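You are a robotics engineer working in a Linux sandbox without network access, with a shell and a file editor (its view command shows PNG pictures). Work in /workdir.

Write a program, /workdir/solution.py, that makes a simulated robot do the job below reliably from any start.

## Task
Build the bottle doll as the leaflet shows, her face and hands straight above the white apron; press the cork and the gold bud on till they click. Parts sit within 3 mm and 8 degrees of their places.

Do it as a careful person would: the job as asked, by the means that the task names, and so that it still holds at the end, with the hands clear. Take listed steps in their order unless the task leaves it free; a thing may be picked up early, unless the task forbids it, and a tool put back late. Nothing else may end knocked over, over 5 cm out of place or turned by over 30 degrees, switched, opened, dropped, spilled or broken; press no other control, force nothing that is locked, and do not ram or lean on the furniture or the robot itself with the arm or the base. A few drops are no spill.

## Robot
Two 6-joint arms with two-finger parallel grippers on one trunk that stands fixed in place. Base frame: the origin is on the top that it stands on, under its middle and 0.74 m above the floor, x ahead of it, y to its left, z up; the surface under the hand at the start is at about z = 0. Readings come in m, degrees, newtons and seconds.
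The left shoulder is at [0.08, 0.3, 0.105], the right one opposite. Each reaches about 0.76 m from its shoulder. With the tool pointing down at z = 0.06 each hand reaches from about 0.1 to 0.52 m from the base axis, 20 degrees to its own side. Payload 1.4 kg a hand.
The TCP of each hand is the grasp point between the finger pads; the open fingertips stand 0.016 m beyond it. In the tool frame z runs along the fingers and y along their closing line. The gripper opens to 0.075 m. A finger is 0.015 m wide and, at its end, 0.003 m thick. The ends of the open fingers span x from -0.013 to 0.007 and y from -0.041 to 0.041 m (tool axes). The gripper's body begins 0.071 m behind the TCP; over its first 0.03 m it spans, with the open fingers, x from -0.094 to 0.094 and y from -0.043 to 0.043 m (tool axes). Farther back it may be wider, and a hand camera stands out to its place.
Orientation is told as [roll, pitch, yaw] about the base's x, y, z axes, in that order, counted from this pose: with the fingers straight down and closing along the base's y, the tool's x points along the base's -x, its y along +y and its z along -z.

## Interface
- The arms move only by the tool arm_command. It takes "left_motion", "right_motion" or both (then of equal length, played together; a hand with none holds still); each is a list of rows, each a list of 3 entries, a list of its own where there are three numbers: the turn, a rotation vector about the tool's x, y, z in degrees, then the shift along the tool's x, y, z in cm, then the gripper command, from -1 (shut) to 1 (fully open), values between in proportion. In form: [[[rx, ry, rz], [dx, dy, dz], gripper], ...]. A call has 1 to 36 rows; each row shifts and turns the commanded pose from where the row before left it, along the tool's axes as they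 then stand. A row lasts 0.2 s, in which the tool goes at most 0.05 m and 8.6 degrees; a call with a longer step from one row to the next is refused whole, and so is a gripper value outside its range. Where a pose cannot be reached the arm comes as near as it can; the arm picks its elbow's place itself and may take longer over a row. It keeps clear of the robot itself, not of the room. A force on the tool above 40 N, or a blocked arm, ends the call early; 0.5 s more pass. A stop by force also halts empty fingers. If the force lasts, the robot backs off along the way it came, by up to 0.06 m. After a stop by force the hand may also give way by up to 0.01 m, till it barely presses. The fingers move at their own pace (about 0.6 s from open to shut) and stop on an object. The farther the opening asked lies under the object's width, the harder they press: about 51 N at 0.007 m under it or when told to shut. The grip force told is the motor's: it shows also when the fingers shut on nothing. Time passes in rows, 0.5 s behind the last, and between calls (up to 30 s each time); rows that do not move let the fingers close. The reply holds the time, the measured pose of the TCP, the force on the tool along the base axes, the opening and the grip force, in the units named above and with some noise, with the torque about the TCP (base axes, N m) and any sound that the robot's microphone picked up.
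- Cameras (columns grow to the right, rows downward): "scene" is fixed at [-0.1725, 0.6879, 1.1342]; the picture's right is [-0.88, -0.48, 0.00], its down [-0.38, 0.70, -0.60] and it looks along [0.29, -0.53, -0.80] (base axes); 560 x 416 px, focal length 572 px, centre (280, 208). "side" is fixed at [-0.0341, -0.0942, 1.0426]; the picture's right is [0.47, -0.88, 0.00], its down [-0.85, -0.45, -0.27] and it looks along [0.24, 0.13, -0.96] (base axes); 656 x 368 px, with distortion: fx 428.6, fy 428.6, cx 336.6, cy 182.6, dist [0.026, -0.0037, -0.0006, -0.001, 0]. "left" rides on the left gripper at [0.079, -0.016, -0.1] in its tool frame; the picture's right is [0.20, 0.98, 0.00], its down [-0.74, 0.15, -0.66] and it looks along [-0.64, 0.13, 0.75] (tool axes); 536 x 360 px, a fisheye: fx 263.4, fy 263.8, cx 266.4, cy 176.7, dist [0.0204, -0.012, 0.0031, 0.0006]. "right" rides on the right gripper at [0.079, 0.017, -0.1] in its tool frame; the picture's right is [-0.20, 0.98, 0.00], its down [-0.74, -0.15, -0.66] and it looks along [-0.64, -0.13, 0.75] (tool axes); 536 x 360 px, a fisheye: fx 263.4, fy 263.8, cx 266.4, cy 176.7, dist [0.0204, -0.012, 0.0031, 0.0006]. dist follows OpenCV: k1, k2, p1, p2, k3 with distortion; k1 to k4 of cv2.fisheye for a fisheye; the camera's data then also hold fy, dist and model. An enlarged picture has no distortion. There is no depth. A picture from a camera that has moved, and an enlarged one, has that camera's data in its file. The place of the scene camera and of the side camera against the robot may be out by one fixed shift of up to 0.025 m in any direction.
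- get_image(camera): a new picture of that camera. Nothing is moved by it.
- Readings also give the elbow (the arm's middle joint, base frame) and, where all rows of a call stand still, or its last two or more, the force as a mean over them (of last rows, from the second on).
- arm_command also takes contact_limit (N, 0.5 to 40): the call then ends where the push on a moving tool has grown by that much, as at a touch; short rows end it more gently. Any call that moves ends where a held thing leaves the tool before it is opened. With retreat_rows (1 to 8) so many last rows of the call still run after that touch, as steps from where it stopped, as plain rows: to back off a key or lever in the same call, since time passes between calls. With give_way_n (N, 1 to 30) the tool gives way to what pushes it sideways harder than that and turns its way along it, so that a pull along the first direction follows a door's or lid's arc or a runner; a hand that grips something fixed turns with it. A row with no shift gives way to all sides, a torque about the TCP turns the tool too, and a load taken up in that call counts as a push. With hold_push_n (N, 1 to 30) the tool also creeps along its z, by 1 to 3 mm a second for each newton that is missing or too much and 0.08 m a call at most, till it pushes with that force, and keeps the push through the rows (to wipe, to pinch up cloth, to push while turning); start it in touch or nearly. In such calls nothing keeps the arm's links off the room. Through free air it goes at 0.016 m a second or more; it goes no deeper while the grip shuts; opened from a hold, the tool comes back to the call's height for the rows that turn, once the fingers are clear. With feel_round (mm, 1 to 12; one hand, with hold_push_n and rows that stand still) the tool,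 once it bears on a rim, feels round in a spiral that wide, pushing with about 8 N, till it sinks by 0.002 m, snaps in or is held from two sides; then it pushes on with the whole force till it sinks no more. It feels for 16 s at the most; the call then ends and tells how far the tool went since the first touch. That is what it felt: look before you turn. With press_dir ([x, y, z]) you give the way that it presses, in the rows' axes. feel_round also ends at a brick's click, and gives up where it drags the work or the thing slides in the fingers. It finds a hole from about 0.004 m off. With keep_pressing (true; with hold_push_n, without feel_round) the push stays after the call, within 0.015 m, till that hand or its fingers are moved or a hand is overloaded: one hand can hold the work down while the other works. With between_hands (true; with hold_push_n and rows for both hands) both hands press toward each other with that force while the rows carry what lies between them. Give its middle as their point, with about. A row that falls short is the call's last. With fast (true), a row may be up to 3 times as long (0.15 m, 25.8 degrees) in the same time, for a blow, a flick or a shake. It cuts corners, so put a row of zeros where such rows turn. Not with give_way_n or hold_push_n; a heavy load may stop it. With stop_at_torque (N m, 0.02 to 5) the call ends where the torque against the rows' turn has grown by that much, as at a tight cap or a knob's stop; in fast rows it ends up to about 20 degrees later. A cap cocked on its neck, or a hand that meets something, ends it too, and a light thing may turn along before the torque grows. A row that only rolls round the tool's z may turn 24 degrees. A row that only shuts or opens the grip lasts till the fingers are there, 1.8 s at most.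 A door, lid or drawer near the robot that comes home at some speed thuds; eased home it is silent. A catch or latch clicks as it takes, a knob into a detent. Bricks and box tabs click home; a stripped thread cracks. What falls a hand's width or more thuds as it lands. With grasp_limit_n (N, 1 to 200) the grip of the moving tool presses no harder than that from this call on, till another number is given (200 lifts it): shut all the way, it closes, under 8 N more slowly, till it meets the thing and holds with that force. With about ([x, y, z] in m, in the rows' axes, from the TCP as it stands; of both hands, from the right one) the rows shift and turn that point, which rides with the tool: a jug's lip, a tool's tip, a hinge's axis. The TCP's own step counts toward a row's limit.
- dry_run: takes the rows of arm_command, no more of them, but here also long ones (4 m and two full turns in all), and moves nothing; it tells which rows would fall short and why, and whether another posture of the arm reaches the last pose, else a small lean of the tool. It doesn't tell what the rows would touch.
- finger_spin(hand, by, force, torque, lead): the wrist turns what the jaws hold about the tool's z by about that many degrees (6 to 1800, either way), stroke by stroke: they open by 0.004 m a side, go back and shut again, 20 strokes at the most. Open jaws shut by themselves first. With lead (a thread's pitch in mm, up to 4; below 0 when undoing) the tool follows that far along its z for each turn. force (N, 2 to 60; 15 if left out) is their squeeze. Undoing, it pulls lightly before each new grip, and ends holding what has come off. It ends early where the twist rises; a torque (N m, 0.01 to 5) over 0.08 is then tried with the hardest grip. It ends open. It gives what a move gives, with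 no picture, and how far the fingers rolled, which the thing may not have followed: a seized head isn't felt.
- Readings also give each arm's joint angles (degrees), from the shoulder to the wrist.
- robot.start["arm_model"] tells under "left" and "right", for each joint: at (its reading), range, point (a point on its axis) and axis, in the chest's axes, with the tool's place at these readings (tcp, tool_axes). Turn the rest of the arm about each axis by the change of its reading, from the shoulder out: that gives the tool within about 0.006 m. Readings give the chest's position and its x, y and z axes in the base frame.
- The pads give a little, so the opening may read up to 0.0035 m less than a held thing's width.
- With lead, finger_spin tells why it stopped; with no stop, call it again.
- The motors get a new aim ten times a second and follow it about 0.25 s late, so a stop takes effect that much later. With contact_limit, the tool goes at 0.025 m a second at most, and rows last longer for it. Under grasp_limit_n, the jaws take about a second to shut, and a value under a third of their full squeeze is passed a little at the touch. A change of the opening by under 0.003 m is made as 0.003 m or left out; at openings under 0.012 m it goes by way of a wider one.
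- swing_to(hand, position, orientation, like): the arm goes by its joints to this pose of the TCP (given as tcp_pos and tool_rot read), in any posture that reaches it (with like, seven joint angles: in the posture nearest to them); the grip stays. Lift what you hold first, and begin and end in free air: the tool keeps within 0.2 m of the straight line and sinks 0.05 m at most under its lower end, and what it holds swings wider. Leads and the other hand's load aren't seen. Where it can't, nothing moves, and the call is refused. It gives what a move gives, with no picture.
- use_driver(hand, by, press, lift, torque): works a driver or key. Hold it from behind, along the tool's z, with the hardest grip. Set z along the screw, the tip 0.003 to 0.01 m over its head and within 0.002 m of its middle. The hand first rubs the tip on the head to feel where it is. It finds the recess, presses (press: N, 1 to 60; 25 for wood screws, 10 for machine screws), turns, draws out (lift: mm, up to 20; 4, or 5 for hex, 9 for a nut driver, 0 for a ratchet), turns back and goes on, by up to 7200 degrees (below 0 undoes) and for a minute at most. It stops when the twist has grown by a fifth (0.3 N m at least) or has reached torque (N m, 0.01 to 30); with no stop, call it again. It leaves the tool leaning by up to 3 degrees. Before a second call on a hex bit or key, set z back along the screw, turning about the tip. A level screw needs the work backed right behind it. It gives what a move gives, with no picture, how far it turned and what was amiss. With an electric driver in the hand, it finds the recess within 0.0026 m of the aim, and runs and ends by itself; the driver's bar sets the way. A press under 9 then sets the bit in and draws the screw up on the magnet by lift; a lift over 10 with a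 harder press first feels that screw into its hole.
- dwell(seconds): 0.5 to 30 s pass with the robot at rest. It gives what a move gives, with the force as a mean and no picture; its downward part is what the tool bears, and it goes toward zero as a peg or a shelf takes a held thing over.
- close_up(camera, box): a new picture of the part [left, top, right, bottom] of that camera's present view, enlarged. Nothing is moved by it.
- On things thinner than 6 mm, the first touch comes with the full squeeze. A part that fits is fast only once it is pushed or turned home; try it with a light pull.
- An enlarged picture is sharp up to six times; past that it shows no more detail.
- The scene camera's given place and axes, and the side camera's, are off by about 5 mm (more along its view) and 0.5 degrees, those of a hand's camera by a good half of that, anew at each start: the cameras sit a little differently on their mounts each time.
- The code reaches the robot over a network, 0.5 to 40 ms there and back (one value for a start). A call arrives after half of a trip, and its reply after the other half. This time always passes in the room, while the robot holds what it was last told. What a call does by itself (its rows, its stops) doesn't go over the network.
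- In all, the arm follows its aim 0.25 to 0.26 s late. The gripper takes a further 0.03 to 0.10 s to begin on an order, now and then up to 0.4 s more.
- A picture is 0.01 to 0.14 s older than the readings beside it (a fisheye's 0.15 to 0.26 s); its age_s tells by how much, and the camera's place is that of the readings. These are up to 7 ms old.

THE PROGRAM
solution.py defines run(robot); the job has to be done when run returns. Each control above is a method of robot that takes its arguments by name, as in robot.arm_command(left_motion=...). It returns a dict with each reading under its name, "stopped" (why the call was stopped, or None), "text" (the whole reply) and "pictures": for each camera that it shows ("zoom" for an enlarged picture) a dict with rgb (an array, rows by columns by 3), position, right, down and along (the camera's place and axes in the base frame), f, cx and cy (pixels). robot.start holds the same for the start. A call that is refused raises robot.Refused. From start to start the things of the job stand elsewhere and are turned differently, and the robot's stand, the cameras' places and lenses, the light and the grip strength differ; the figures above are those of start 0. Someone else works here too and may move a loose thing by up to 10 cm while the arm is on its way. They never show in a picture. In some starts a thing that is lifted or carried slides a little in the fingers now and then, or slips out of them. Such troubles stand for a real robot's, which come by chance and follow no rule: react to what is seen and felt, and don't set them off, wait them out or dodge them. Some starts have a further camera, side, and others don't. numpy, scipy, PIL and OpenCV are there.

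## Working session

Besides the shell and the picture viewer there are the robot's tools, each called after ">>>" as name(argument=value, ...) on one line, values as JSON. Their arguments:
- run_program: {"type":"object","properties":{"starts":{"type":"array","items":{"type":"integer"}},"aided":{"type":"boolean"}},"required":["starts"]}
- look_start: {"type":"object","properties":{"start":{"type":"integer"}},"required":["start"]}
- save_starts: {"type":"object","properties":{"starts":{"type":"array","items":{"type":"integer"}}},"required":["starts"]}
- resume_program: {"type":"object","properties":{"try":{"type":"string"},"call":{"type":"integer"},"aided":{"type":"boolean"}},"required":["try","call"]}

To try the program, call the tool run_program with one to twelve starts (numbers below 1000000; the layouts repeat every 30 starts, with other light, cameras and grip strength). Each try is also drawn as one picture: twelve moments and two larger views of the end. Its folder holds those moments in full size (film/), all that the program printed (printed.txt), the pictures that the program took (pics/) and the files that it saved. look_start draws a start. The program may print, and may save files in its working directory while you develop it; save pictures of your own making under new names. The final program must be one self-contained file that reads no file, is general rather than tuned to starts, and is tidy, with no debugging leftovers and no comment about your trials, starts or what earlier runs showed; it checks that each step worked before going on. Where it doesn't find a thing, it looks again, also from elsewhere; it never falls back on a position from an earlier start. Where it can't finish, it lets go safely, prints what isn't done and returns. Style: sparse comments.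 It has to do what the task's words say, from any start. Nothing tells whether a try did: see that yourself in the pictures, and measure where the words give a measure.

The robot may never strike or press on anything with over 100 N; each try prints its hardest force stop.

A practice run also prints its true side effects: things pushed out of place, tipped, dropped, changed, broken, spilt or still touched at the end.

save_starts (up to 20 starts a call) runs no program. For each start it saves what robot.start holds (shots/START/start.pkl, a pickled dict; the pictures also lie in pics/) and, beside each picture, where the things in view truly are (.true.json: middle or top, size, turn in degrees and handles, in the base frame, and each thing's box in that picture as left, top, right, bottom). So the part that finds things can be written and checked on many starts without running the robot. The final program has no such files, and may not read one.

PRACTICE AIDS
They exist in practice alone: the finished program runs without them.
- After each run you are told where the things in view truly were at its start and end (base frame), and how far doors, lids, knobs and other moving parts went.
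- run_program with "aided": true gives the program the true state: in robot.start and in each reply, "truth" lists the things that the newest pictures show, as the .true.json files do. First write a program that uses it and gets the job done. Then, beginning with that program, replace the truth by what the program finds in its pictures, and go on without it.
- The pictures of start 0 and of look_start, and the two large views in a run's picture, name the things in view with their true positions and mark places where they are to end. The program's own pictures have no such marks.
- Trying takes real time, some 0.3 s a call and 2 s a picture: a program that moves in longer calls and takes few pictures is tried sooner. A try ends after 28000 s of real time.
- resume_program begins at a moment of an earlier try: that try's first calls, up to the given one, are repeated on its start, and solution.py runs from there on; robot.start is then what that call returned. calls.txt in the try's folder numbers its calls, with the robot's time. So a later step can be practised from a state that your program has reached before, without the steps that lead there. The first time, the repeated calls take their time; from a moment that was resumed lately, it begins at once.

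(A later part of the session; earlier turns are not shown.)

View /tmp/a.png

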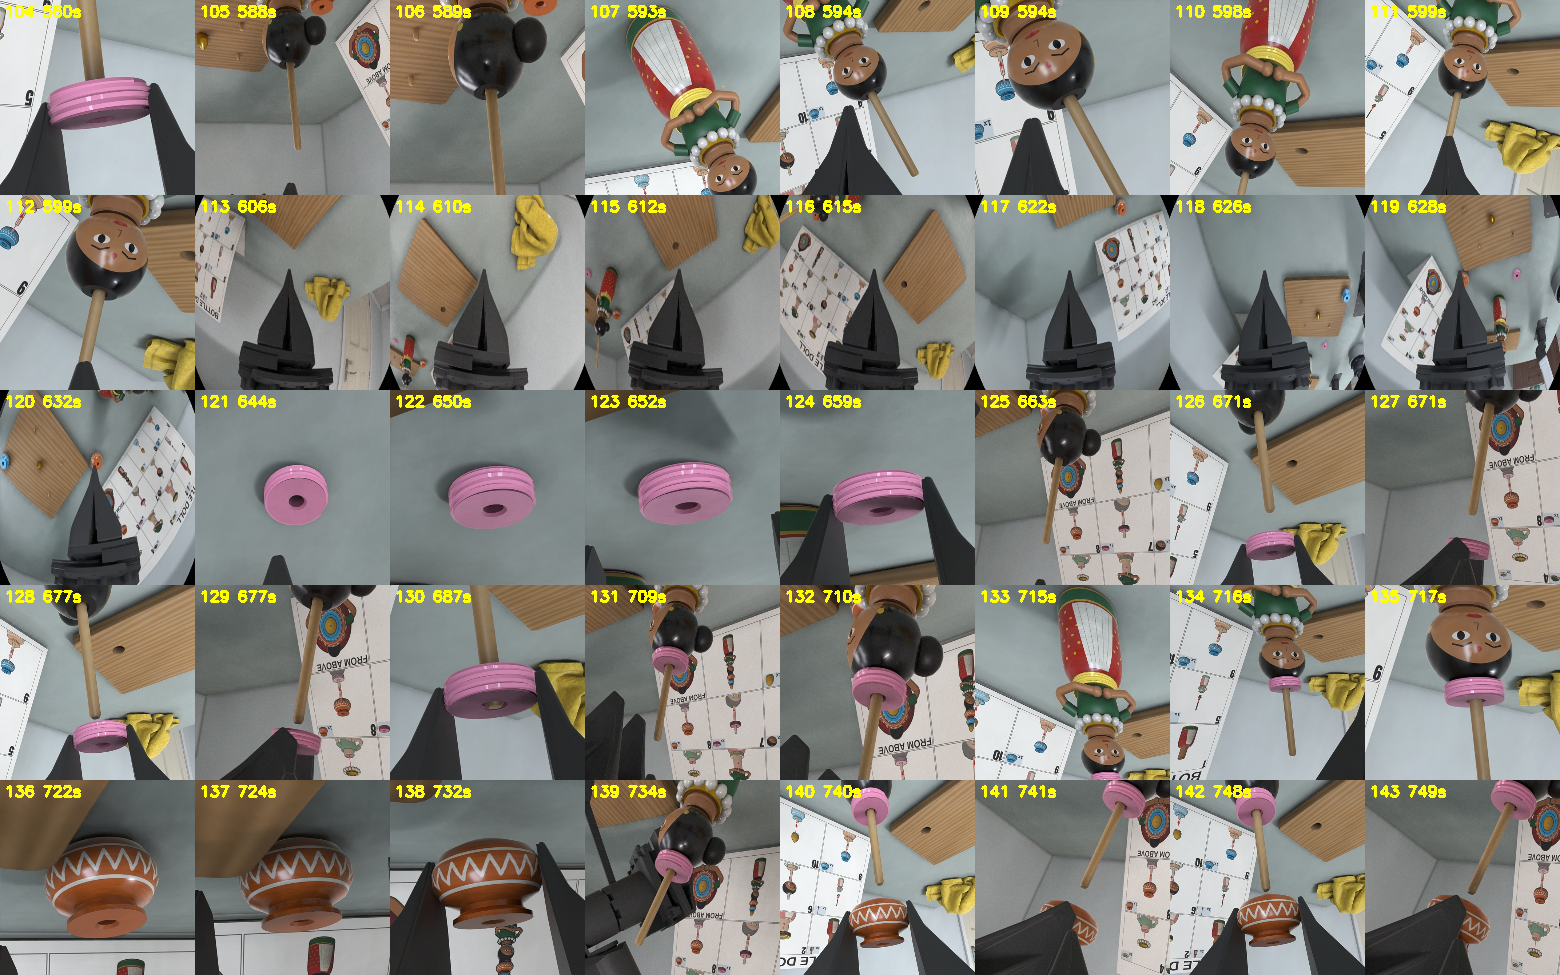

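View /tmp/b.png

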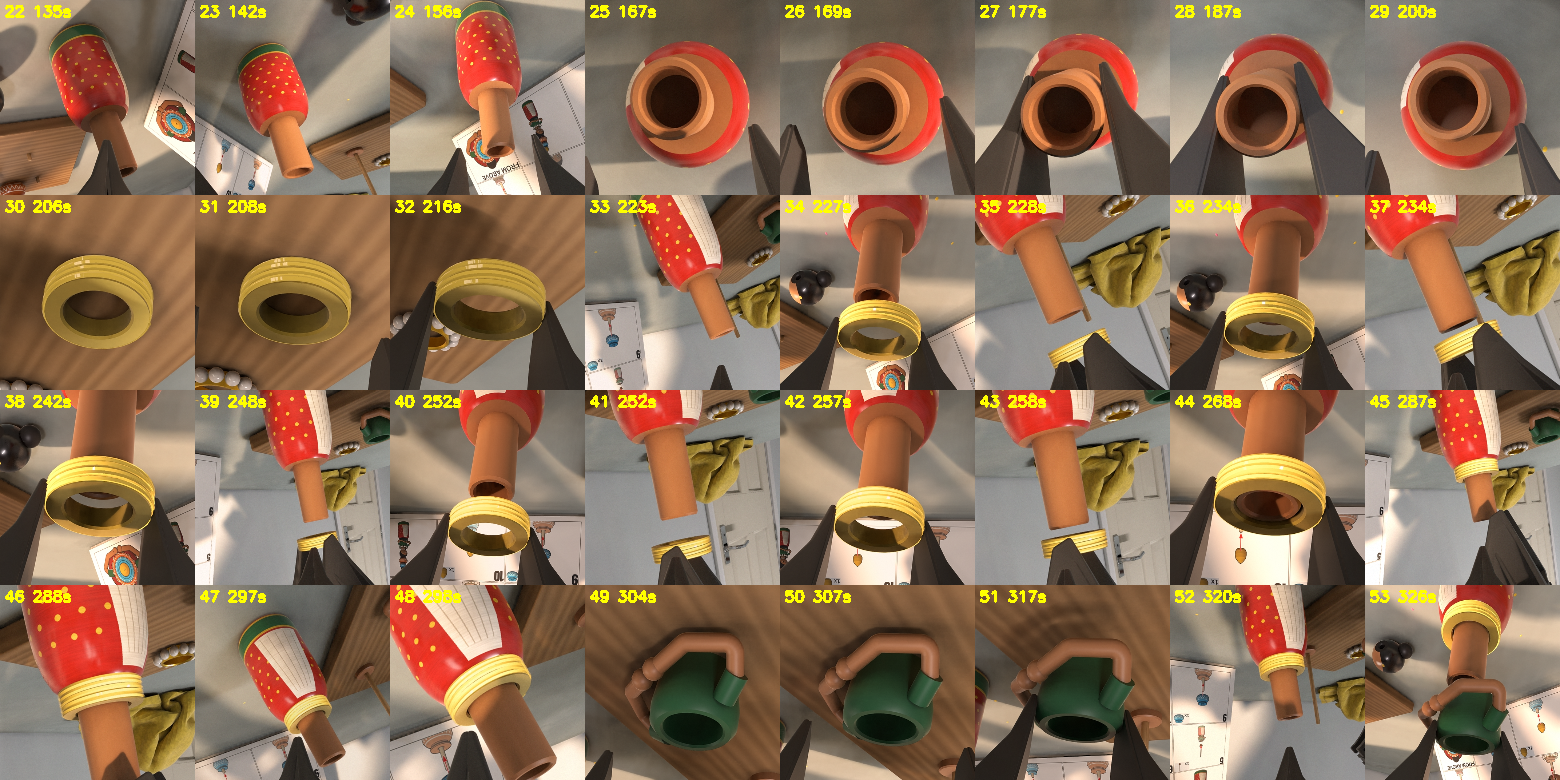

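```bash
cd /workdir; cmp solution.py /tmp/solution_final_026.py && echo same; wc -l src/*; cat src/j_job.py
```

```text
same
   229 src/a_geom.py
   295 src/b_shape.py
   149 src/c_parts.py
   148 src/d_fit.py
   159 src/e_belief.py
   266 src/f_scene.py
   203 src/g_arm.py
   295 src/h_plan.py
   286 src/i_find.py
   657 src/j_job.py
  2687 total


# ---------------------------------------------------------------- the job

# Poses of the left hand that together overlook its half of the table: x, y, heading, lean, bank.
SURVEY = [(320, 340, 20, 10, 15), (360, 460, -80, -10, -15), (320, 260, -60, 0, -15), (320, 140, 40, -10, 15)]
PUSHED, SLID = spread([3, 3, 1], [3, 3, 6]), spread(2.5, 9)
NUDGED, STUCK = spread([3, 3, 0.2], [0.3, 0.3, 4]), spread([0.5, 0.5, 4], [2, 2, 12])
STILL, SWAYED = spread(0.2, 0.3), spread(0, 1.5)
FLEX = 0.36  # mm that a pressing hand reads too low for each newton


class Job:
    def __init__(self, robot):
        self.scene = Scene(robot.start)
        self.arms = {side: Arm(robot, self.scene, side) for side in SIDE}
        self.planner, self.finder = Planner(self.scene), Finder(self.scene)
        self.done, self.pressed, self.adjusted = set(), set(), []
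        self.searches, self.puzzled, self.trouble, self.threaded = 0, 0, None, None

    # Getting about

    def sides_near(self, point):
        return sorted(SIDE, key=lambda side: norm(point - foot_of(side)))

    def go(self, side, T, ahead=0.0):
        """Travels to T; the other arm makes way if need be, also for a further move ahead along the fingers."""
        scene, arm = self.scene, self.arms[side]
        way = arm.route(T) if scene.room_beside(side, backed(T, np.array([0, -ahead]))) > (10 if ahead else 0) else None
        if way is None:
            self.park(other(side))
            way = arm.route(T)
        try:
            if way is None:
                raise Setback(f"the {side} arm finds no free way")
            arm.travel(way)
        except Setback:
            self.planner.shun(side, T)
            raise

    def go_shut(self, side, T):
        """Travels to T with the fingers shut, as they then hide least."""
        scene, arm = self.scene, self.arms[side]
        if arm.opening and scene.clearance(side, arm.T[None], 0, scene.thing_balls(side), ground=False) < 15:
            if scene.clearance(side, T[None], scene.gap[side], scene.thing_balls(side)) > 12:
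                self.go(side, T)
                return arm.grip(0)
            self.park(side)
        arm.grip(0)
        self.go(side, T)

    def parked(self, side):
        return norm((self.arms[side].T - resting_pose(side))[:3, 3]) < 15

    def park(self, side):
        if not self.parked(side):
            way = self.arms[side].route(resting_pose(side))
            if way is None:
                raise Setback(f"the {side} arm finds no way back")
            self.arms[side].travel(way)

    # Looking

    def begin(self):
        """Raises each hand, and finds out how its camera sits by looking at its own fingers."""
        for side, arm in self.arms.items():
            if not self.parked(side):
                arm.glide(pose(tool_rot(0, 4 * DEG), np.r_[arm.T[:2, 3], max(150, arm.T[2, 3])]), rest=0)
                arm.glide(pose(tool_rot(0, 10 * DEG), np.r_[arm.T[:2, 3] - [15, 0], max(185, arm.T[2, 3])]))
                for opening in (75, 30):
                    arm.grip(opening)
                    self.scene.measure_fingers(arm.picture(apply(arm.T, box([7], [-opening / 2 - 8, opening / 2 + 8], [-35, 18])), 8))
                self.park(side)
        return True

    def survey(self):
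        """Wide pictures of the whole table, from somewhat other poses each time."""
        scene, finder, rng = self.scene, self.finder, np.random.default_rng(self.searches)
        finder.pictures = []
        for side, arm in self.arms.items():
            if scene.carried(side):
                continue
            for x, y, *angles in SURVEY:
                heading, lean, bank = (np.array(angles) + min(self.searches, 1) * rng.uniform([-25, 0, -8], [25, 15, 8])) * DEG
                T = pose(tool_rot(SIDE[side] * heading, lean, SIDE[side] * bank), [x, SIDE[side] * y, 200])
                if self.planner.reachable(side, T) and scene.clearance(side, T[None], 0, scene.thing_balls(side)) > 14:
                    self.go_shut(side, T)
                    finder.pictures.append(arm.picture())
            self.park(side)
            if not self.searches:
                arm.gain[:] = finder.balance(side)
        self.searches += 1
        finder.spot_fixtures()

    def look(self, side, name, moved):
        """Measures a thing in an enlarged picture; tells whether it was about where it was thought."""
        scene = self.scene
        pic = self.arms[side].picture(apply(scene.where(name), scene.figure(name)[0].points[:60]), 14)
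        return scene.measure(pic, name, moved)

    def identify(self, side, name, spot, parent="table", least=0.22):
        radius = self.scene.figure(name)[0].radius
        centre = spot + (self.scene.kit[name].centre * 0.8 if parent == "table" else 0)
        return self.finder.identify(self.arms[side].picture(centre[None], 1.2 * radius + 24), name, spot, parent, least)

    def ground(self, name):
        """Takes a part to stand upright on the ground if it looks so."""
        scene, part = self.scene, self.scene.kit[name]
        if part.flips and tilt_of(scene.where(name)) > np.pi / 2:
            scene.recast(name, pose(rot(np.pi * EX), 2 * part.centre))
        T = scene.where(name)
        if tilt_of(T) < 9 * DEG and scene.parent[name] == "table":
            scene.stand(name, float(scene.support(T[:3, 3][None])[0]), 4)

    def face(self, name, spot, rise=55 * DEG):
        """Brings a free hand's camera to bear on a spot; tells which hand."""
        scene, distance = self.scene, 170 + 2 * self.scene.shapes[name].radius
        for reach in (distance, distance + 70):
            for side in self.sides_near(spot):
                T = None if scene.carried(side) else self.planner.view(side, spot + scene.kit[name].centre, reach, rise, skip=[name])
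                if T is not None:
                    self.go_shut(side, T)
                    return side
        return None

    def inspect(self, name, spot, rise=55 * DEG):
        side = self.face(name, spot, 35 * DEG if name in ("bottle", "bud") else rise)
        if side and self.identify(side, name, spot):
            self.ground(name)
            DBG.say("found", name, DBG.off(self.scene, name))  #D
            return True
        if side:
            self.planner.shun(side, self.arms[side].T)
        return False

    def inspect_doll(self, name):
        """Looks whether a lost part has landed on the neck or stem."""
        scene, part = self.scene, self.scene.kit[name]
        side = self.see_front(part.seat + part.centre[2], 22 * DEG)
        spindle, frame = scene.spindle(name)
        if self.identify(side, name, apply(frame, [part.seat * EZ + part.centre])[0], spindle):
            self.ground(name)
            if part.round:
                scene.recast(name, pose(rotz(-bearing(scene.local[name][:3, 0]))))
            if scene.misfit(name)[0] > 9:
                scene.forget(name)
        return scene.holder(name)

    def inspect_cork_hole(self):
        scene = self.scene
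        if scene.holder(BOARDS[0]):
            T = scene.where(BOARDS[0]) @ pose(p=CORK_HOLE)
            side = self.face("cork", T[:3, 3], 30 * DEG)
            scene.put("cork", "table", T, spread([1.5, 1.5, 0.5], [1.5, 1.5, 0]))
            if not (side and self.look(side, "cork", NUDGED)):
                scene.forget("cork")
        return scene.holder("cork")

    def spot(self, name):
        if name == "cork" and self.inspect_cork_hole():
            return True
        return any(self.inspect(name, spot) for spot in self.finder.candidates(name)[:2 + self.searches // 2])

    def take_stock(self):
        """Finds everything, the tall things first: till then the hands stay above them."""
        scene = self.scene
        for _ in range(3):
            self.survey()
            if all(scene.holder(name) for name in (*BOARDS, "leaflet")):
                break
        if not (scene.holder("bottle") or self.spot("bottle")):
            self.find("bottle")
        if scene.holder("cork") or self.spot("cork"):
            scene.floor = 72.0
        for name in scene.kit:
            if not scene.holder(name):
                self.spot(name)
        scene.floor = 0.0
        return True

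    def find(self, name):
        for _ in range(3):
            self.survey()
            if self.spot(name) or name != "bottle" and self.inspect_doll(name):
                return
        raise GiveUp(f"the {name} can't be found")

    def recognise(self, side, name):
        """Checks from where the hand is that a part lies as believed; raises if plans for it have to be made anew."""
        scene, before = self.scene, self.scene.where(name)
        parent = scene.parent[name]
        seen = self.look(side, name, STUCK if name == self.threaded else SLID if parent in SIDE else PUSHED)
        spot = scene.centre(name)
        if parent == "table":
            spot[2] = scene.support(spot[None])[0]
        doubtful = seen and scene.score < 0.32 and parent in (side, "table") and name != self.threaded
        if doubtful and self.identify(side, name, spot, parent, 1.25 * scene.score + 0.02):
            self.ground(name)
        elif seen or seen is None and parent not in SIDE:
            change = untwist(inv(before) @ scene.where(name))
            if parent in SIDE or norm(change[:3]) < 8 and norm(change[3:5]) < 12 * DEG and abs(change[5]) < 20 * DEG:
                self.puzzled = 0
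                return
        elif parent in SIDE:
            self.puzzled += 1
            if self.holds(side, name) and self.identify(side, name, spot, side):
                self.ground(name)
        else:
            scene.forget(name)
            if parent == "table" and self.identify(side, name, spot):
                self.ground(name)
        raise Setback(f"the {name} isn't as it was")

    # Handling

    def holds(self, side, name):
        return self.scene.gap[side] > min(0.6 * self.scene.kit[name].width, self.scene.kit[name].width - 4.5)

    def grasp(self, side, name, G):
        scene, arm, part = self.scene, self.arms[side], self.scene.kit[name]
        H = scene.where(name) @ G
        opening = self.planner.opening_for(side, name, H) or part.width + 8
        arm.grip(opening)
        self.go(side, backed(H, STAND_OFF), STAND_OFF)
        try:
            for back, move in ((20, arm.glide), (0, arm.nudge)):
                self.recognise(side, name)
                if not self.planner.reachable(side, backed(scene.where(name) @ G, np.array([0, STAND_OFF]))):
                    raise Setback(f"the {name} is out of reach this way")
                H = scene.where(name) @ G
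                move(backed(H, back), 8)
            arm.settle(H, (0.9, 0.7))
            DBG.say("grasp", name, side, "open", opening, DBG.off(scene, name), "miss", untwist(inv(H) @ arm.T)[:3], "lag", arm.lag(), "lean", round(180 - tilt_of(H) / DEG))  #D
            if norm((arm.T - H)[:3, 3]) > 3.5 + len(self.planner.shunned):
                raise Setback(f"the fingers don't get round the {name}")
            arm.grip(0)
            DBG.say("gap", round(scene.gap[side], 1))  #D
            if not -6.5 - 8 * self.planner.cornered < scene.gap[side] - part.width < 3 or not self.holds(side, name):
                scene.loosen(name, PUSHED, part.centre)
                raise Setback(f"the grip on the {name} isn't right")
        except Setback:
            self.planner.shun(side, H)
            arm.grip(opening)
            arm.glide(backed(H, STAND_OFF), 8)
            raise
        scene.hand_over(name, side)
        scene.loosen(name, spread(1.2, 3), part.centre)

    def pick(self, side, name, G):
        arm = self.arms[side]
        self.grasp(side, name, G)
        arm.relax()
        arm.exert(self.scene.kit[name].weight)
        arm.glide(shifted(arm.T, LIFT * EZ), 6)
        self.recognise(side, name)
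        DBG.say("held", name, untwist(self.scene.local[name] @ G) / spread(1, 1), DBG.off(self.scene, name))  #D

    def release(self, side, name, parent):
        scene, arm = self.scene, self.arms[side]
        opening = self.planner.opening_for(side, name, arm.T, None, (14, 8), 0.5) or scene.kit[name].width + 8
        arm.relax()
        self.puzzled = 0
        if parent == "table":
            scene.hand_over(name, parent)
        else:
            self.drop_in(name)
        away = backed(arm.T, np.array([6, 20, STAND_OFF]))
        arm.grip(opening, arm.squeeze)
        for T, speed in zip(away, (3, 5, 10)):
            arm.nudge(T, speed)

    def set_down(self, side, name, goal):
        scene, arm, part = self.scene, self.arms[side], self.scene.kit[name]
        self.go(side, shifted(goal @ inv(scene.local[name]), LIFT * EZ))
        if self.puzzled < 3:
            self.recognise(side, name)
        H = goal @ inv(scene.local[name])
        corners = hand_shape(round(part.width + 14))
        H = shifted(H, max(0, 0.8 - (scene.above_ground(apply(H, corners.V)) - corners.V_padding).min()) * EZ)
        if not self.planner.reachable(side, backed(H, np.array([0, STAND_OFF]))):
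            raise Setback(f"the {name} has shifted in the fingers")
        arm.glide(shifted(H, 5 * EZ), 6)
        arm.nudge(shifted(H, 2 * EZ))
        arm.nudge(shifted(H, -0.3 * EZ))
        self.release(side, name, "table")
        self.planner.cornered = False
        scene.loosen(name, spread([1.5, 1.5, 2], [2, 2, 2]) * (1 + tilt_of(goal) / (8 * DEG)), part.centre)
        self.recognise(side, name)
        self.ground(name)
        DBG.say("set down", name, DBG.off(scene, name))  #D

    def watch(self, side, name, poses):
        """Brings the other hand's camera to see the doll from the side, clear of these poses of this hand."""
        scene, part, watcher = self.scene, self.scene.kit[name], other(side)
        top = STEM_TOP if part.entry == STEM_TOP else NECK_TOP
        point = apply(scene.where("bottle"), [(0.9 * top + 0.1 * part.seat + 8) * EZ])[0]
        across = bearing(np.outer([1, -1], poses[0][:3, 1]) - 0.6 * poses[0][:3, 2])
        if part.clicks:
            poses = [*poses, *scene.truly(side, pushing(scene.joints_for(side, poses[-2]), side, np.outer([-15, -30], EZ)))]
        for distance in (235, 290):
            T = self.planner.view(watcher, point, distance, 12 * DEG, across, ["bottle", name, *scene.on_doll()], poses)
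            if T is not None:
                self.go_shut(watcher, T)
                return self.check_doll(watcher, scene.spindle(name)[0])
        self.park(watcher)

    def watchers(self, side):
        return [] if self.parked(other(side)) else [other(side)]

    def look_at_spindle(self, side, spindle):
        return self.look(side, spindle, NUDGED if spindle == "bottle" else STILL)
< truncated lines 325-377 >
...aise Setback(f"the {name} has shifted in the fingers")
            arm.nudge(hand_at(part.entry + height))
            mouth = apply(scene.local[name], [(min(part.entry, NECK_TOP) - part.entry) * (name == "cork") * EZ])[0]
            arm.settle(hand_at(part.entry + height), (0.2 + 0.15 * height, 1.2), mouth)
        DBG.say("aligned", name, "watched", bool(self.watchers(side)), (inv(scene.spindle(name)[1]) @ scene.where(name))[:3, 3], "lag", arm.lag(), DBG.off(scene, name), "|", DBG.off(scene, "bottle"))  #D
        for _ in range(3):
            free = self.descend(side, name, hand_at, part.entry - (4 if part.clicks else 8))
            self.look(side, name, SLID)
            depth = part.entry - self.height_on_doll(name)
            if depth > (4.5 if not part.clicks else 0 if free else 2):
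                return self.seat(side, name, hand_at)
            if depth < 2:
                break
        self.planner.shun(side, arm.T)
        raise Setback(f"the {name} sticks")

    def height_on_doll(self, name):
        return (inv(self.scene.where("bottle")) @ self.scene.where(name))[2, 3]

    def descend(self, side, name, hand_at, bottom):
        """Moves the held part down its neck or stem; tells whether nothing has held it up."""
        arm, part, height = self.arms[side], self.scene.kit[name], self.height_on_doll(name)
        while height > bottom:
            height = max(height - (3 if height > part.entry - 5.5 else 10 if height > part.seat + 14 else 4), bottom)
            arm.nudge(hand_at(height), 3.5)
            DBG.note("lower", round(height, 1), round(self.height_on_doll(name) - height, 1), (inv(self.scene.spindle(name)[1]) @ self.scene.where(name))[:2, 3], "lag", arm.lag(), self.scene.reply[side + "_contact_force"], self.scene.gap[side])  #D
            if self.height_on_doll(name) > height + 2 and arm.lag()[2] < -4.2:
                return False
        return True

    def seat(self, side, name, hand_at):
        """Brings a part that is on its neck or stem down to its seat, and lets go."""
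        arm, part = self.arms[side], self.scene.kit[name]
        self.threaded = name
        if not part.clicks:
            arm.grip(0, GENTLE)
            for _ in range(3):
                if self.descend(side, name, hand_at, part.seat + 0.3) or self.height_on_doll(name) < part.seat + 9:
                    break
                arm.relax()
                arm.nudge(hand_at(self.height_on_doll(name) + 4))
        elif name not in self.pressed:
            self.press(side, name)
        DBG.say("seated", name, np.array(self.scene.misfit(name)) / [1, 1, DEG, DEG], name in self.pressed, DBG.off(self.scene, name), "|", DBG.off(self.scene, "bottle"))  #D
        if name == "bud" and name in self.pressed:
            self.straighten(side)
        self.release(side, name, "doll")
        for watcher in self.watchers(side):
            self.look_at_spindle(watcher, self.scene.spindle(name)[0])
            self.look(watcher, name, STUCK)

    def press(self, side, name):
        """Pushes harder and harder till the part clicks, then eases off."""
        scene, arm, part = self.scene, self.arms[side], self.scene.kit[name]
        newtons, most = 0.0, 24 if name == "bud" and name not in self.adjusted else 33
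        arm.clicked = on_rim = False
        try:
            while not (arm.clicked or on_rim) and newtons < most and arm.can_bear(newtons + 3) and scene.misfit(name)[1] > -14:
                newtons += 1.5 if newtons < 3 else 3
                arm.bear_down(newtons)
                on_rim = newtons >= 9 and not arm.clicked and self.height_on_doll(name) + FLEX * newtons > part.entry - 2
                DBG.note("press", newtons, np.array(self.scene.misfit(name)) / [1, 1, DEG, DEG], "lag", arm.lag(), self.scene.reply[side + "_contact_force"], arm.clicked, self.scene.gap[side])  #D
            for less in np.arange(newtons - 6, 0, -6):
                arm.bear_down(less)
        finally:
            print(f"The {name} has clicked home." if arm.clicked else f"No click was heard from the {name}.")
            if arm.clicked or newtons > 29 and name in self.adjusted:
                self.pressed.add(name)
            else:
                self.planner.shun(side, arm.T)
        if on_rim:
            self.threaded = None
            arm.relax()
            raise Setback(f"the {name} doesn't go in")

    def straighten(self, side):
        """The cork has play in the neck: stands its stem upright by the bud in the hand."""
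        scene, arm = self.scene, self.arms[side]
        arm.relax()
        arm.grip(0, GENTLE)
        for _ in range(3):
            scene.loosen("cork", SWAYED)
            for viewer in [side] + self.watchers(side):
                self.look_at_spindle(viewer, "cork")
            off = ((scene.spindle("bud")[1] - scene.where("bottle")) @ [0, 0, STEM_TOP, 1])[:3] * [1, 1, 0]
            DBG.say("lean", off, DBG.off(scene, "bud"))  #D
            if not 0.9 < norm(off) < 12:
                break
            arm.settle(shifted(arm.T, -off), (0.4, 2))
            scene.put("cork", "bottle", pose(p=NECK_TOP * EZ), spread([0.3, 0.3, 0.5], 0.3))

    def drop_in(self, name):
        """Takes a part that is let go on the neck or stem to come to rest on its seat."""
        scene, part = self.scene, self.scene.kit[name]
        spindle, frame = scene.spindle(name)
        spin = 0 if part.round else bearing((inv(frame) @ scene.where(name))[:3, 0])
        height = np.clip(self.height_on_doll(name), part.seat, part.entry - 3) if part.clicks else part.seat
        rest = inv(scene.where(spindle)) @ frame @ pose(rotz(spin), height * EZ)
        scene.put(name, spindle, rest, spread([0.4, 0.4, 0.7], [1, 1, 4]))
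        scene.loosen("bottle", spread([1.5, 1.5, 0.02], [0.05, 0.05, 2]))
        if "cork" in scene.on_doll():
            scene.loosen("cork", SWAYED)
        self.threaded = None

    def adjust(self, name):
        """Takes hold of a part on the doll again, to turn it, press it home or set it straight."""
        self.adjusted.append(name)
        moves = {side: self.planner.onto_doll(side, name) for side in SIDE}
        if not any(moves.values()):
            raise Setback(f"the {name} can't be gripped on the doll")
        side = min((side for side in SIDE if moves[side]), key=lambda side: moves[side][0])
        _, G, goal = moves[side]
        hand_at = self.guide(name, goal)
        if name == "bud":
            self.watch(side, name, backed(goal @ G, np.array([0, STAND_OFF])))
        else:
            self.park(other(side))
        self.grasp(side, name, G)
        self.threaded = name
        self.recognise(side, name)
        if name not in self.pressed:
            self.arms[side].settle(hand_at(self.height_on_doll(name) + 0.5), (1, 1.5))
        self.seat(side, name, hand_at)

    def see_doll(self, side, height, rise, azimuth, higher=0):
        """Looks at the doll from as near that direction as the hand gets; tells whether it has a view."""
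        scene = self.scene
        point = apply(scene.where("bottle"), [height * EZ])[0]
        T = self.planner.view(side, point, 260, rise, azimuth, ["bottle", *scene.on_doll()], higher=higher)
        if T is None or scene.carried(side):
            return False
        self.go_shut(side, T)
        self.check_doll(side)
        if "cork" in scene.on_doll():
            self.look_at_spindle(side, "cork")
        return True

    def see_front(self, height, rise, higher=0):
        """Looks at the doll's front with a free hand; tells which."""
        doll = self.scene.where("bottle")
        for side in sorted(SIDE, key=lambda side: doll[:3, 0] @ unit(doll[:3, 3] - foot_of(side))):
            if self.see_doll(side, height, rise, bearing(-doll[:3, 0]), higher):
                return side
        raise Setback("there is no view of the bottle")

    def sits(self, name):
        """Tells whether a part on the doll sits as it should; each try at bettering that makes it less fussy."""
        scene, part = self.scene, self.scene.kit[name]
        height = max(0.75 * part.seat + 15, part.seat + part.shape.V[:, 2].max() - 70)
        higher = part.seat + part.centre[2] - height
        side = self.see_front(height, 22 * DEG, higher)
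        seen = self.look(side, name, STUCK)
        if not seen:
            self.planner.shun(side, self.arms[side].T)
            if seen is None:
                raise Setback(f"the {name} is hidden")
            scene.forget(name)
            if not self.inspect_doll(name):
                raise Setback(f"the {name} isn't on the doll")
        elif name == "bud":
            sight = bearing(scene.where("bottle")[:3, 3] - scene.where(side + " camera")[:3, 3])
            self.see_doll(other(side), height - 15, 15 * DEG, sight + np.array([-0.5, 0.5]) * np.pi, higher + 15)
        beside, above, _, turn = scene.misfit(name)
        DBG.say("sits", name, np.array([beside, above, _ / DEG, turn / DEG]), DBG.off(scene, name), "|", DBG.off(scene, "bottle"))  #D
        leeway = min(0.7 + 0.15 * (self.adjusted.count(name) + (name in self.done)), 1)
        if above > 2.2 * leeway:
            self.pressed.discard(name)
        if part.clicks and name not in self.pressed:
            return False
        return beside < (2.7 * leeway if name == "bud" else 9) and abs(above) < 3.3 * leeway and abs(turn) < 6 * DEG * leeway

    # Steps

    def place_bottle(self):
        """One step toward the bottle standing between the arms, its apron to the right one; True once it does."""
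        scene, planner = self.scene, self.planner
        T, spot, side = scene.where("bottle"), planner.work_spot(), scene.parent["bottle"]
        if side in SIDE:
            move = planner.bottle_move(side, spot)
            self.set_down(side, "bottle", move[2] if move else planner.lay_down(side, "bottle"))
            return False
        if tilt_of(T) < 5 * DEG and norm(T[:3, 3] - spot) < 30 and abs(wrap(bearing(T[:3, 0]) - FRONT)) < 20 * DEG:
            return True
        moves = [(move[0], side, move[1]) for side in SIDE if (move := planner.bottle_move(side, spot))]
        if not moves:
            return tilt_of(T) < 5 * DEG
        _, side, G = min(moves, key=lambda move: move[0])
        self.pick(side, "bottle", G)
        return False

    def place(self, name):
        """One step toward the part sitting on the doll; True once it does."""
        scene, planner, parent = self.scene, self.planner, self.scene.parent[name]
        if name in scene.on_doll():
            if self.sits(name):
                return True
            self.adjust(name)
        elif parent in SIDE:
            if self.puzzled >= 3:
                self.set_down(parent, name, planner.lay_down(parent, name))
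            elif move := planner.onto_doll(parent, name):
                self.thread(parent, name, move[2])
            else:
                move = planner.turn_over(parent, name)
                self.set_down(parent, name, move[2] if move else planner.lay_down(parent, name))
        else:
            for side in self.sides_near(scene.centre(name)):
                move = planner.onto_doll(side, name)
                DBG.say("plan", name, side, move and round(move[0], 2))  #D
                if move := move or planner.turn_over(side, name):
                    self.pick(side, name, move[1])
                    return False
            if planner.cornered:
                scene.forget(name)
            planner.cornered = True
            raise Setback(f"the {name} can't be gripped")
        return False

    def recover(self):
        """Gets the hands clear of the doll, and notes what they have lost."""
        scene = self.scene
        for side, arm in self.arms.items():
            for name in [name for name in scene.kit if scene.parent.get(name) == side]:
                part = scene.kit[name]
                arm.send([arm.aim], 2)
                over_doll = name != "bottle" and scene.holder("bottle") and scene.misfit(name)[0] < 12
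                rise = part.entry + HOVER - self.height_on_doll(name) if over_doll else -np.inf
                if name == self.threaded or rise > -5 and not self.holds(side, name):
                    self.release(side, name, "doll")
                elif rise > 3:
                    arm.glide(shifted(arm.T, rise * EZ), 6)
                    scene.loosen("bottle", NUDGED / 2)
                elif not self.holds(side, name):
                    scene.forget(name)
                    arm.exert(0)

    def step(self, name):
        scene = self.scene
        for needed in ("bottle", name):
            if not scene.holder(needed):
                self.find(needed)
        for _ in range(2):
            if scene.parent["bottle"] == "table" and scene.turn_doubt("bottle") > 4 * DEG:
                self.see_front(55, 35 * DEG)
        return self.place_bottle() if name == "bottle" else self.place(name)

    def withdraw(self):
        """Puts down what the hands hold and takes them out of the way."""
        for side in SIDE:
            for name in self.scene.kit:
                if self.scene.parent.get(name) == side:
                    self.set_down(side, name, self.planner.lay_down(side, name))
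        for side in sorted(SIDE, key=lambda side: self.arms[side].T[1, 3] * -SIDE[side]):
            self.park(side)
        return True

    def persist(self, tries, step, *arguments):
        """Repeats a step till it reports success, recovering from each setback."""
        upset, self.planner.shunned, self.planner.cornered = step == self.withdraw, [], False
        for _ in range(tries):
            try:
                if upset:
                    self.recover()
                upset = False
                if step(*arguments):
                    return True
            except (Setback, ValueError) as setback:
                DBG.say("SETBACK", setback if isinstance(setback, Setback) else "CRASH " + __import__("traceback").format_exc())  #D
                if DBG.enough(): return False  #D
                print(f"Setback: {setback}.")
                upset, self.trouble = True, setback
        return False

    def build(self):
        if not (self.persist(3, self.begin) and self.persist(4, self.take_stock)):
            raise GiveUp(self.trouble)
        for name in [*self.scene.kit, "head", "bodice", "bud"]:
            if not self.persist(24, self.step, name):
                self.done.discard(name)
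                raise GiveUp(f"the {name} won't go into place")
            self.done.add(name)
            DBG.say("DONE", name)  #D


def run(robot):
    job = Job(robot)
    try:
        job.build()
        print("The doll is built.")
    except GiveUp as reason:
        DBG.say("GIVE UP", reason)  #D
        print(f"Stopped: {reason}. Not done: " + ", ".join(name for name in job.scene.kit if name not in job.done))
    if not job.persist(4, job.withdraw):
        print(f"The hands aren't clear: {job.trouble}.")
```

```bash
cd /workdir; sed -n 322,382p src/j_job.py; cat dev/build.py; ls dev; ls runs | tail -15
```

```text
        spindle, frame = scene.spindle(name)
        top = min(part.entry, NECK_TOP if spindle == "bottle" else STEM_TOP)
        points = np.vstack([apply(scene.where(name), part.shape.points[:60]), apply(frame, [top * EZ, (top - 55) * EZ])])
        points = points[points[:, 2] < top + 85]
        sure = []
        for viewer in [side] + self.watchers(side):
            pic = self.arms[viewer].picture(points, 16)
            if viewer == side:
                held = scene.measure(pic, name, SLID)
            else:
                for depth in (1.8, 5):
                    scene.doubt_depth(side, name, depth)
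                    if held := scene.measure(pic, name):
                        break
            below = [scene.measure(pic, thing) for thing in dict.fromkeys([spindle, *scene.on_doll()[-1:]])]
            sure.append((held, any(below)))
        if not sure[0][0]:
            self.recognise(side, name)
        if not np.any(sure, 0)[1]:
            scene.loosen("bottle", 1.5 * NUDGED)
            raise Setback(f"the {spindle} isn't seen under the {name}")

    def guide(self, name, goal):
        """A function that gives the hand's pose for the held part at a height on its neck or stem."""
        scene = self.scene
        turn = rotz(bearing((inv(scene.spindle(name)[1]) @ goal)[:3, 0]))
        return lambda height: scene.spindle(name)[1] @ pose(turn, height * EZ) @ inv(scene.local[name])

    def thread(self, side, name, goal):
        scene, arm, part, hand_at = self.scene, self.arms[side], self.scene.kit[name], self.guide(name, goal)

        def sweep():
            return [hand_at(h) for h in np.linspace(part.entry + HOVER, part.seat, 4)] + [backed(hand_at(part.seat), STAND_OFF)]

        for _ in range(2):
            self.watch(side, name, sweep())
            self.go(side, hand_at(part.entry + HOVER), 0 if self.watchers(side) else STAND_OFF)
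            if self.watchers(side):
                break
        for height in (6, 2):
            self.line_up(side, name)
            if not self.planner.reachable(side, np.array(sweep())):
                raise Setback(f"the {name} has shifted in the fingers")
            arm.nudge(hand_at(part.entry + height))
            mouth = apply(scene.local[name], [(min(part.entry, NECK_TOP) - part.entry) * (name == "cork") * EZ])[0]
            arm.settle(hand_at(part.entry + height), (0.2 + 0.15 * height, 1.2), mouth)
        DBG.say("aligned", name, "watched", bool(self.watchers(side)), (inv(scene.spindle(name)[1]) @ scene.where(name))[:3, 3], "lag", arm.lag(), DBG.off(scene, name), "|", DBG.off(scene, "bottle"))  #D
        for _ in range(3):
            free = self.descend(side, name, hand_at, part.entry - (4 if part.clicks else 8))
            self.look(side, name, SLID)
            depth = part.entry - self.height_on_doll(name)
            if depth > (4.5 if not part.clicks else 0 if free else 2):
                return self.seat(side, name, hand_at)
            if depth < 2:
                break
        self.planner.shun(side, arm.T)
        raise Setback(f"the {name} sticks")

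    def height_on_doll(self, name):
        return (inv(self.scene.where("bottle")) @ self.scene.where(name))[2, 3]

import sys,glob,re
mode=sys.argv[1] if len(sys.argv)>1 else 'dev'
src=''.join(open(f).read() for f in sorted(glob.glob('/workdir/src/*.py')))
if mode=='final':
    src=''.join(l for l in src.splitlines(True) if not l.rstrip().endswith('#D'))
    assert 'DBG' not in src
else:
    src+=open('/workdir/dev/debug.py').read()
    for f in sys.argv[2:]: src+='\n'+open(f).read()
    src+='''
_run = run
def run(robot):
    try:
        _run(DBG.open(robot))
    except Exception:
        DBG.say(traceback.format_exc())
        print(traceback.format_exc()[-400:])
    finally:
        DBG.close()
'''
compile(src,'solution.py','exec')
open('/workdir/solution.py','w').write(src);print(len(src.splitlines()),'lines')
bid.py
bid.sh
block.py
boxfit.py
build.py
campose.py
colours.py
cover.py
debug.py
depth.py
e1.py
e2.py
e3.py
e4.py
e5.py
e6.py
ed.py
errmodel.py
exp.py
fake.py
fitfingers.py
fitfingers2.py
fitpar.py
fitpar2.py
fk.sh
initviews.py
kin0.py
lean.py
lib.py
lib0.py
log0.py
models.py
n.sh
par.json
series.py
sheet.py
show.py
showp.py
spill.py
trace.py
tsurvey.py
views.pkl
x1.py
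x2.py
025_start321
025_start322
025_start323
026_start323
026_start324
026_start325
026_start326
026_start327
026_start328
026_start329
026_start330
026_start331
026_start332
026_start333
026_start334
```

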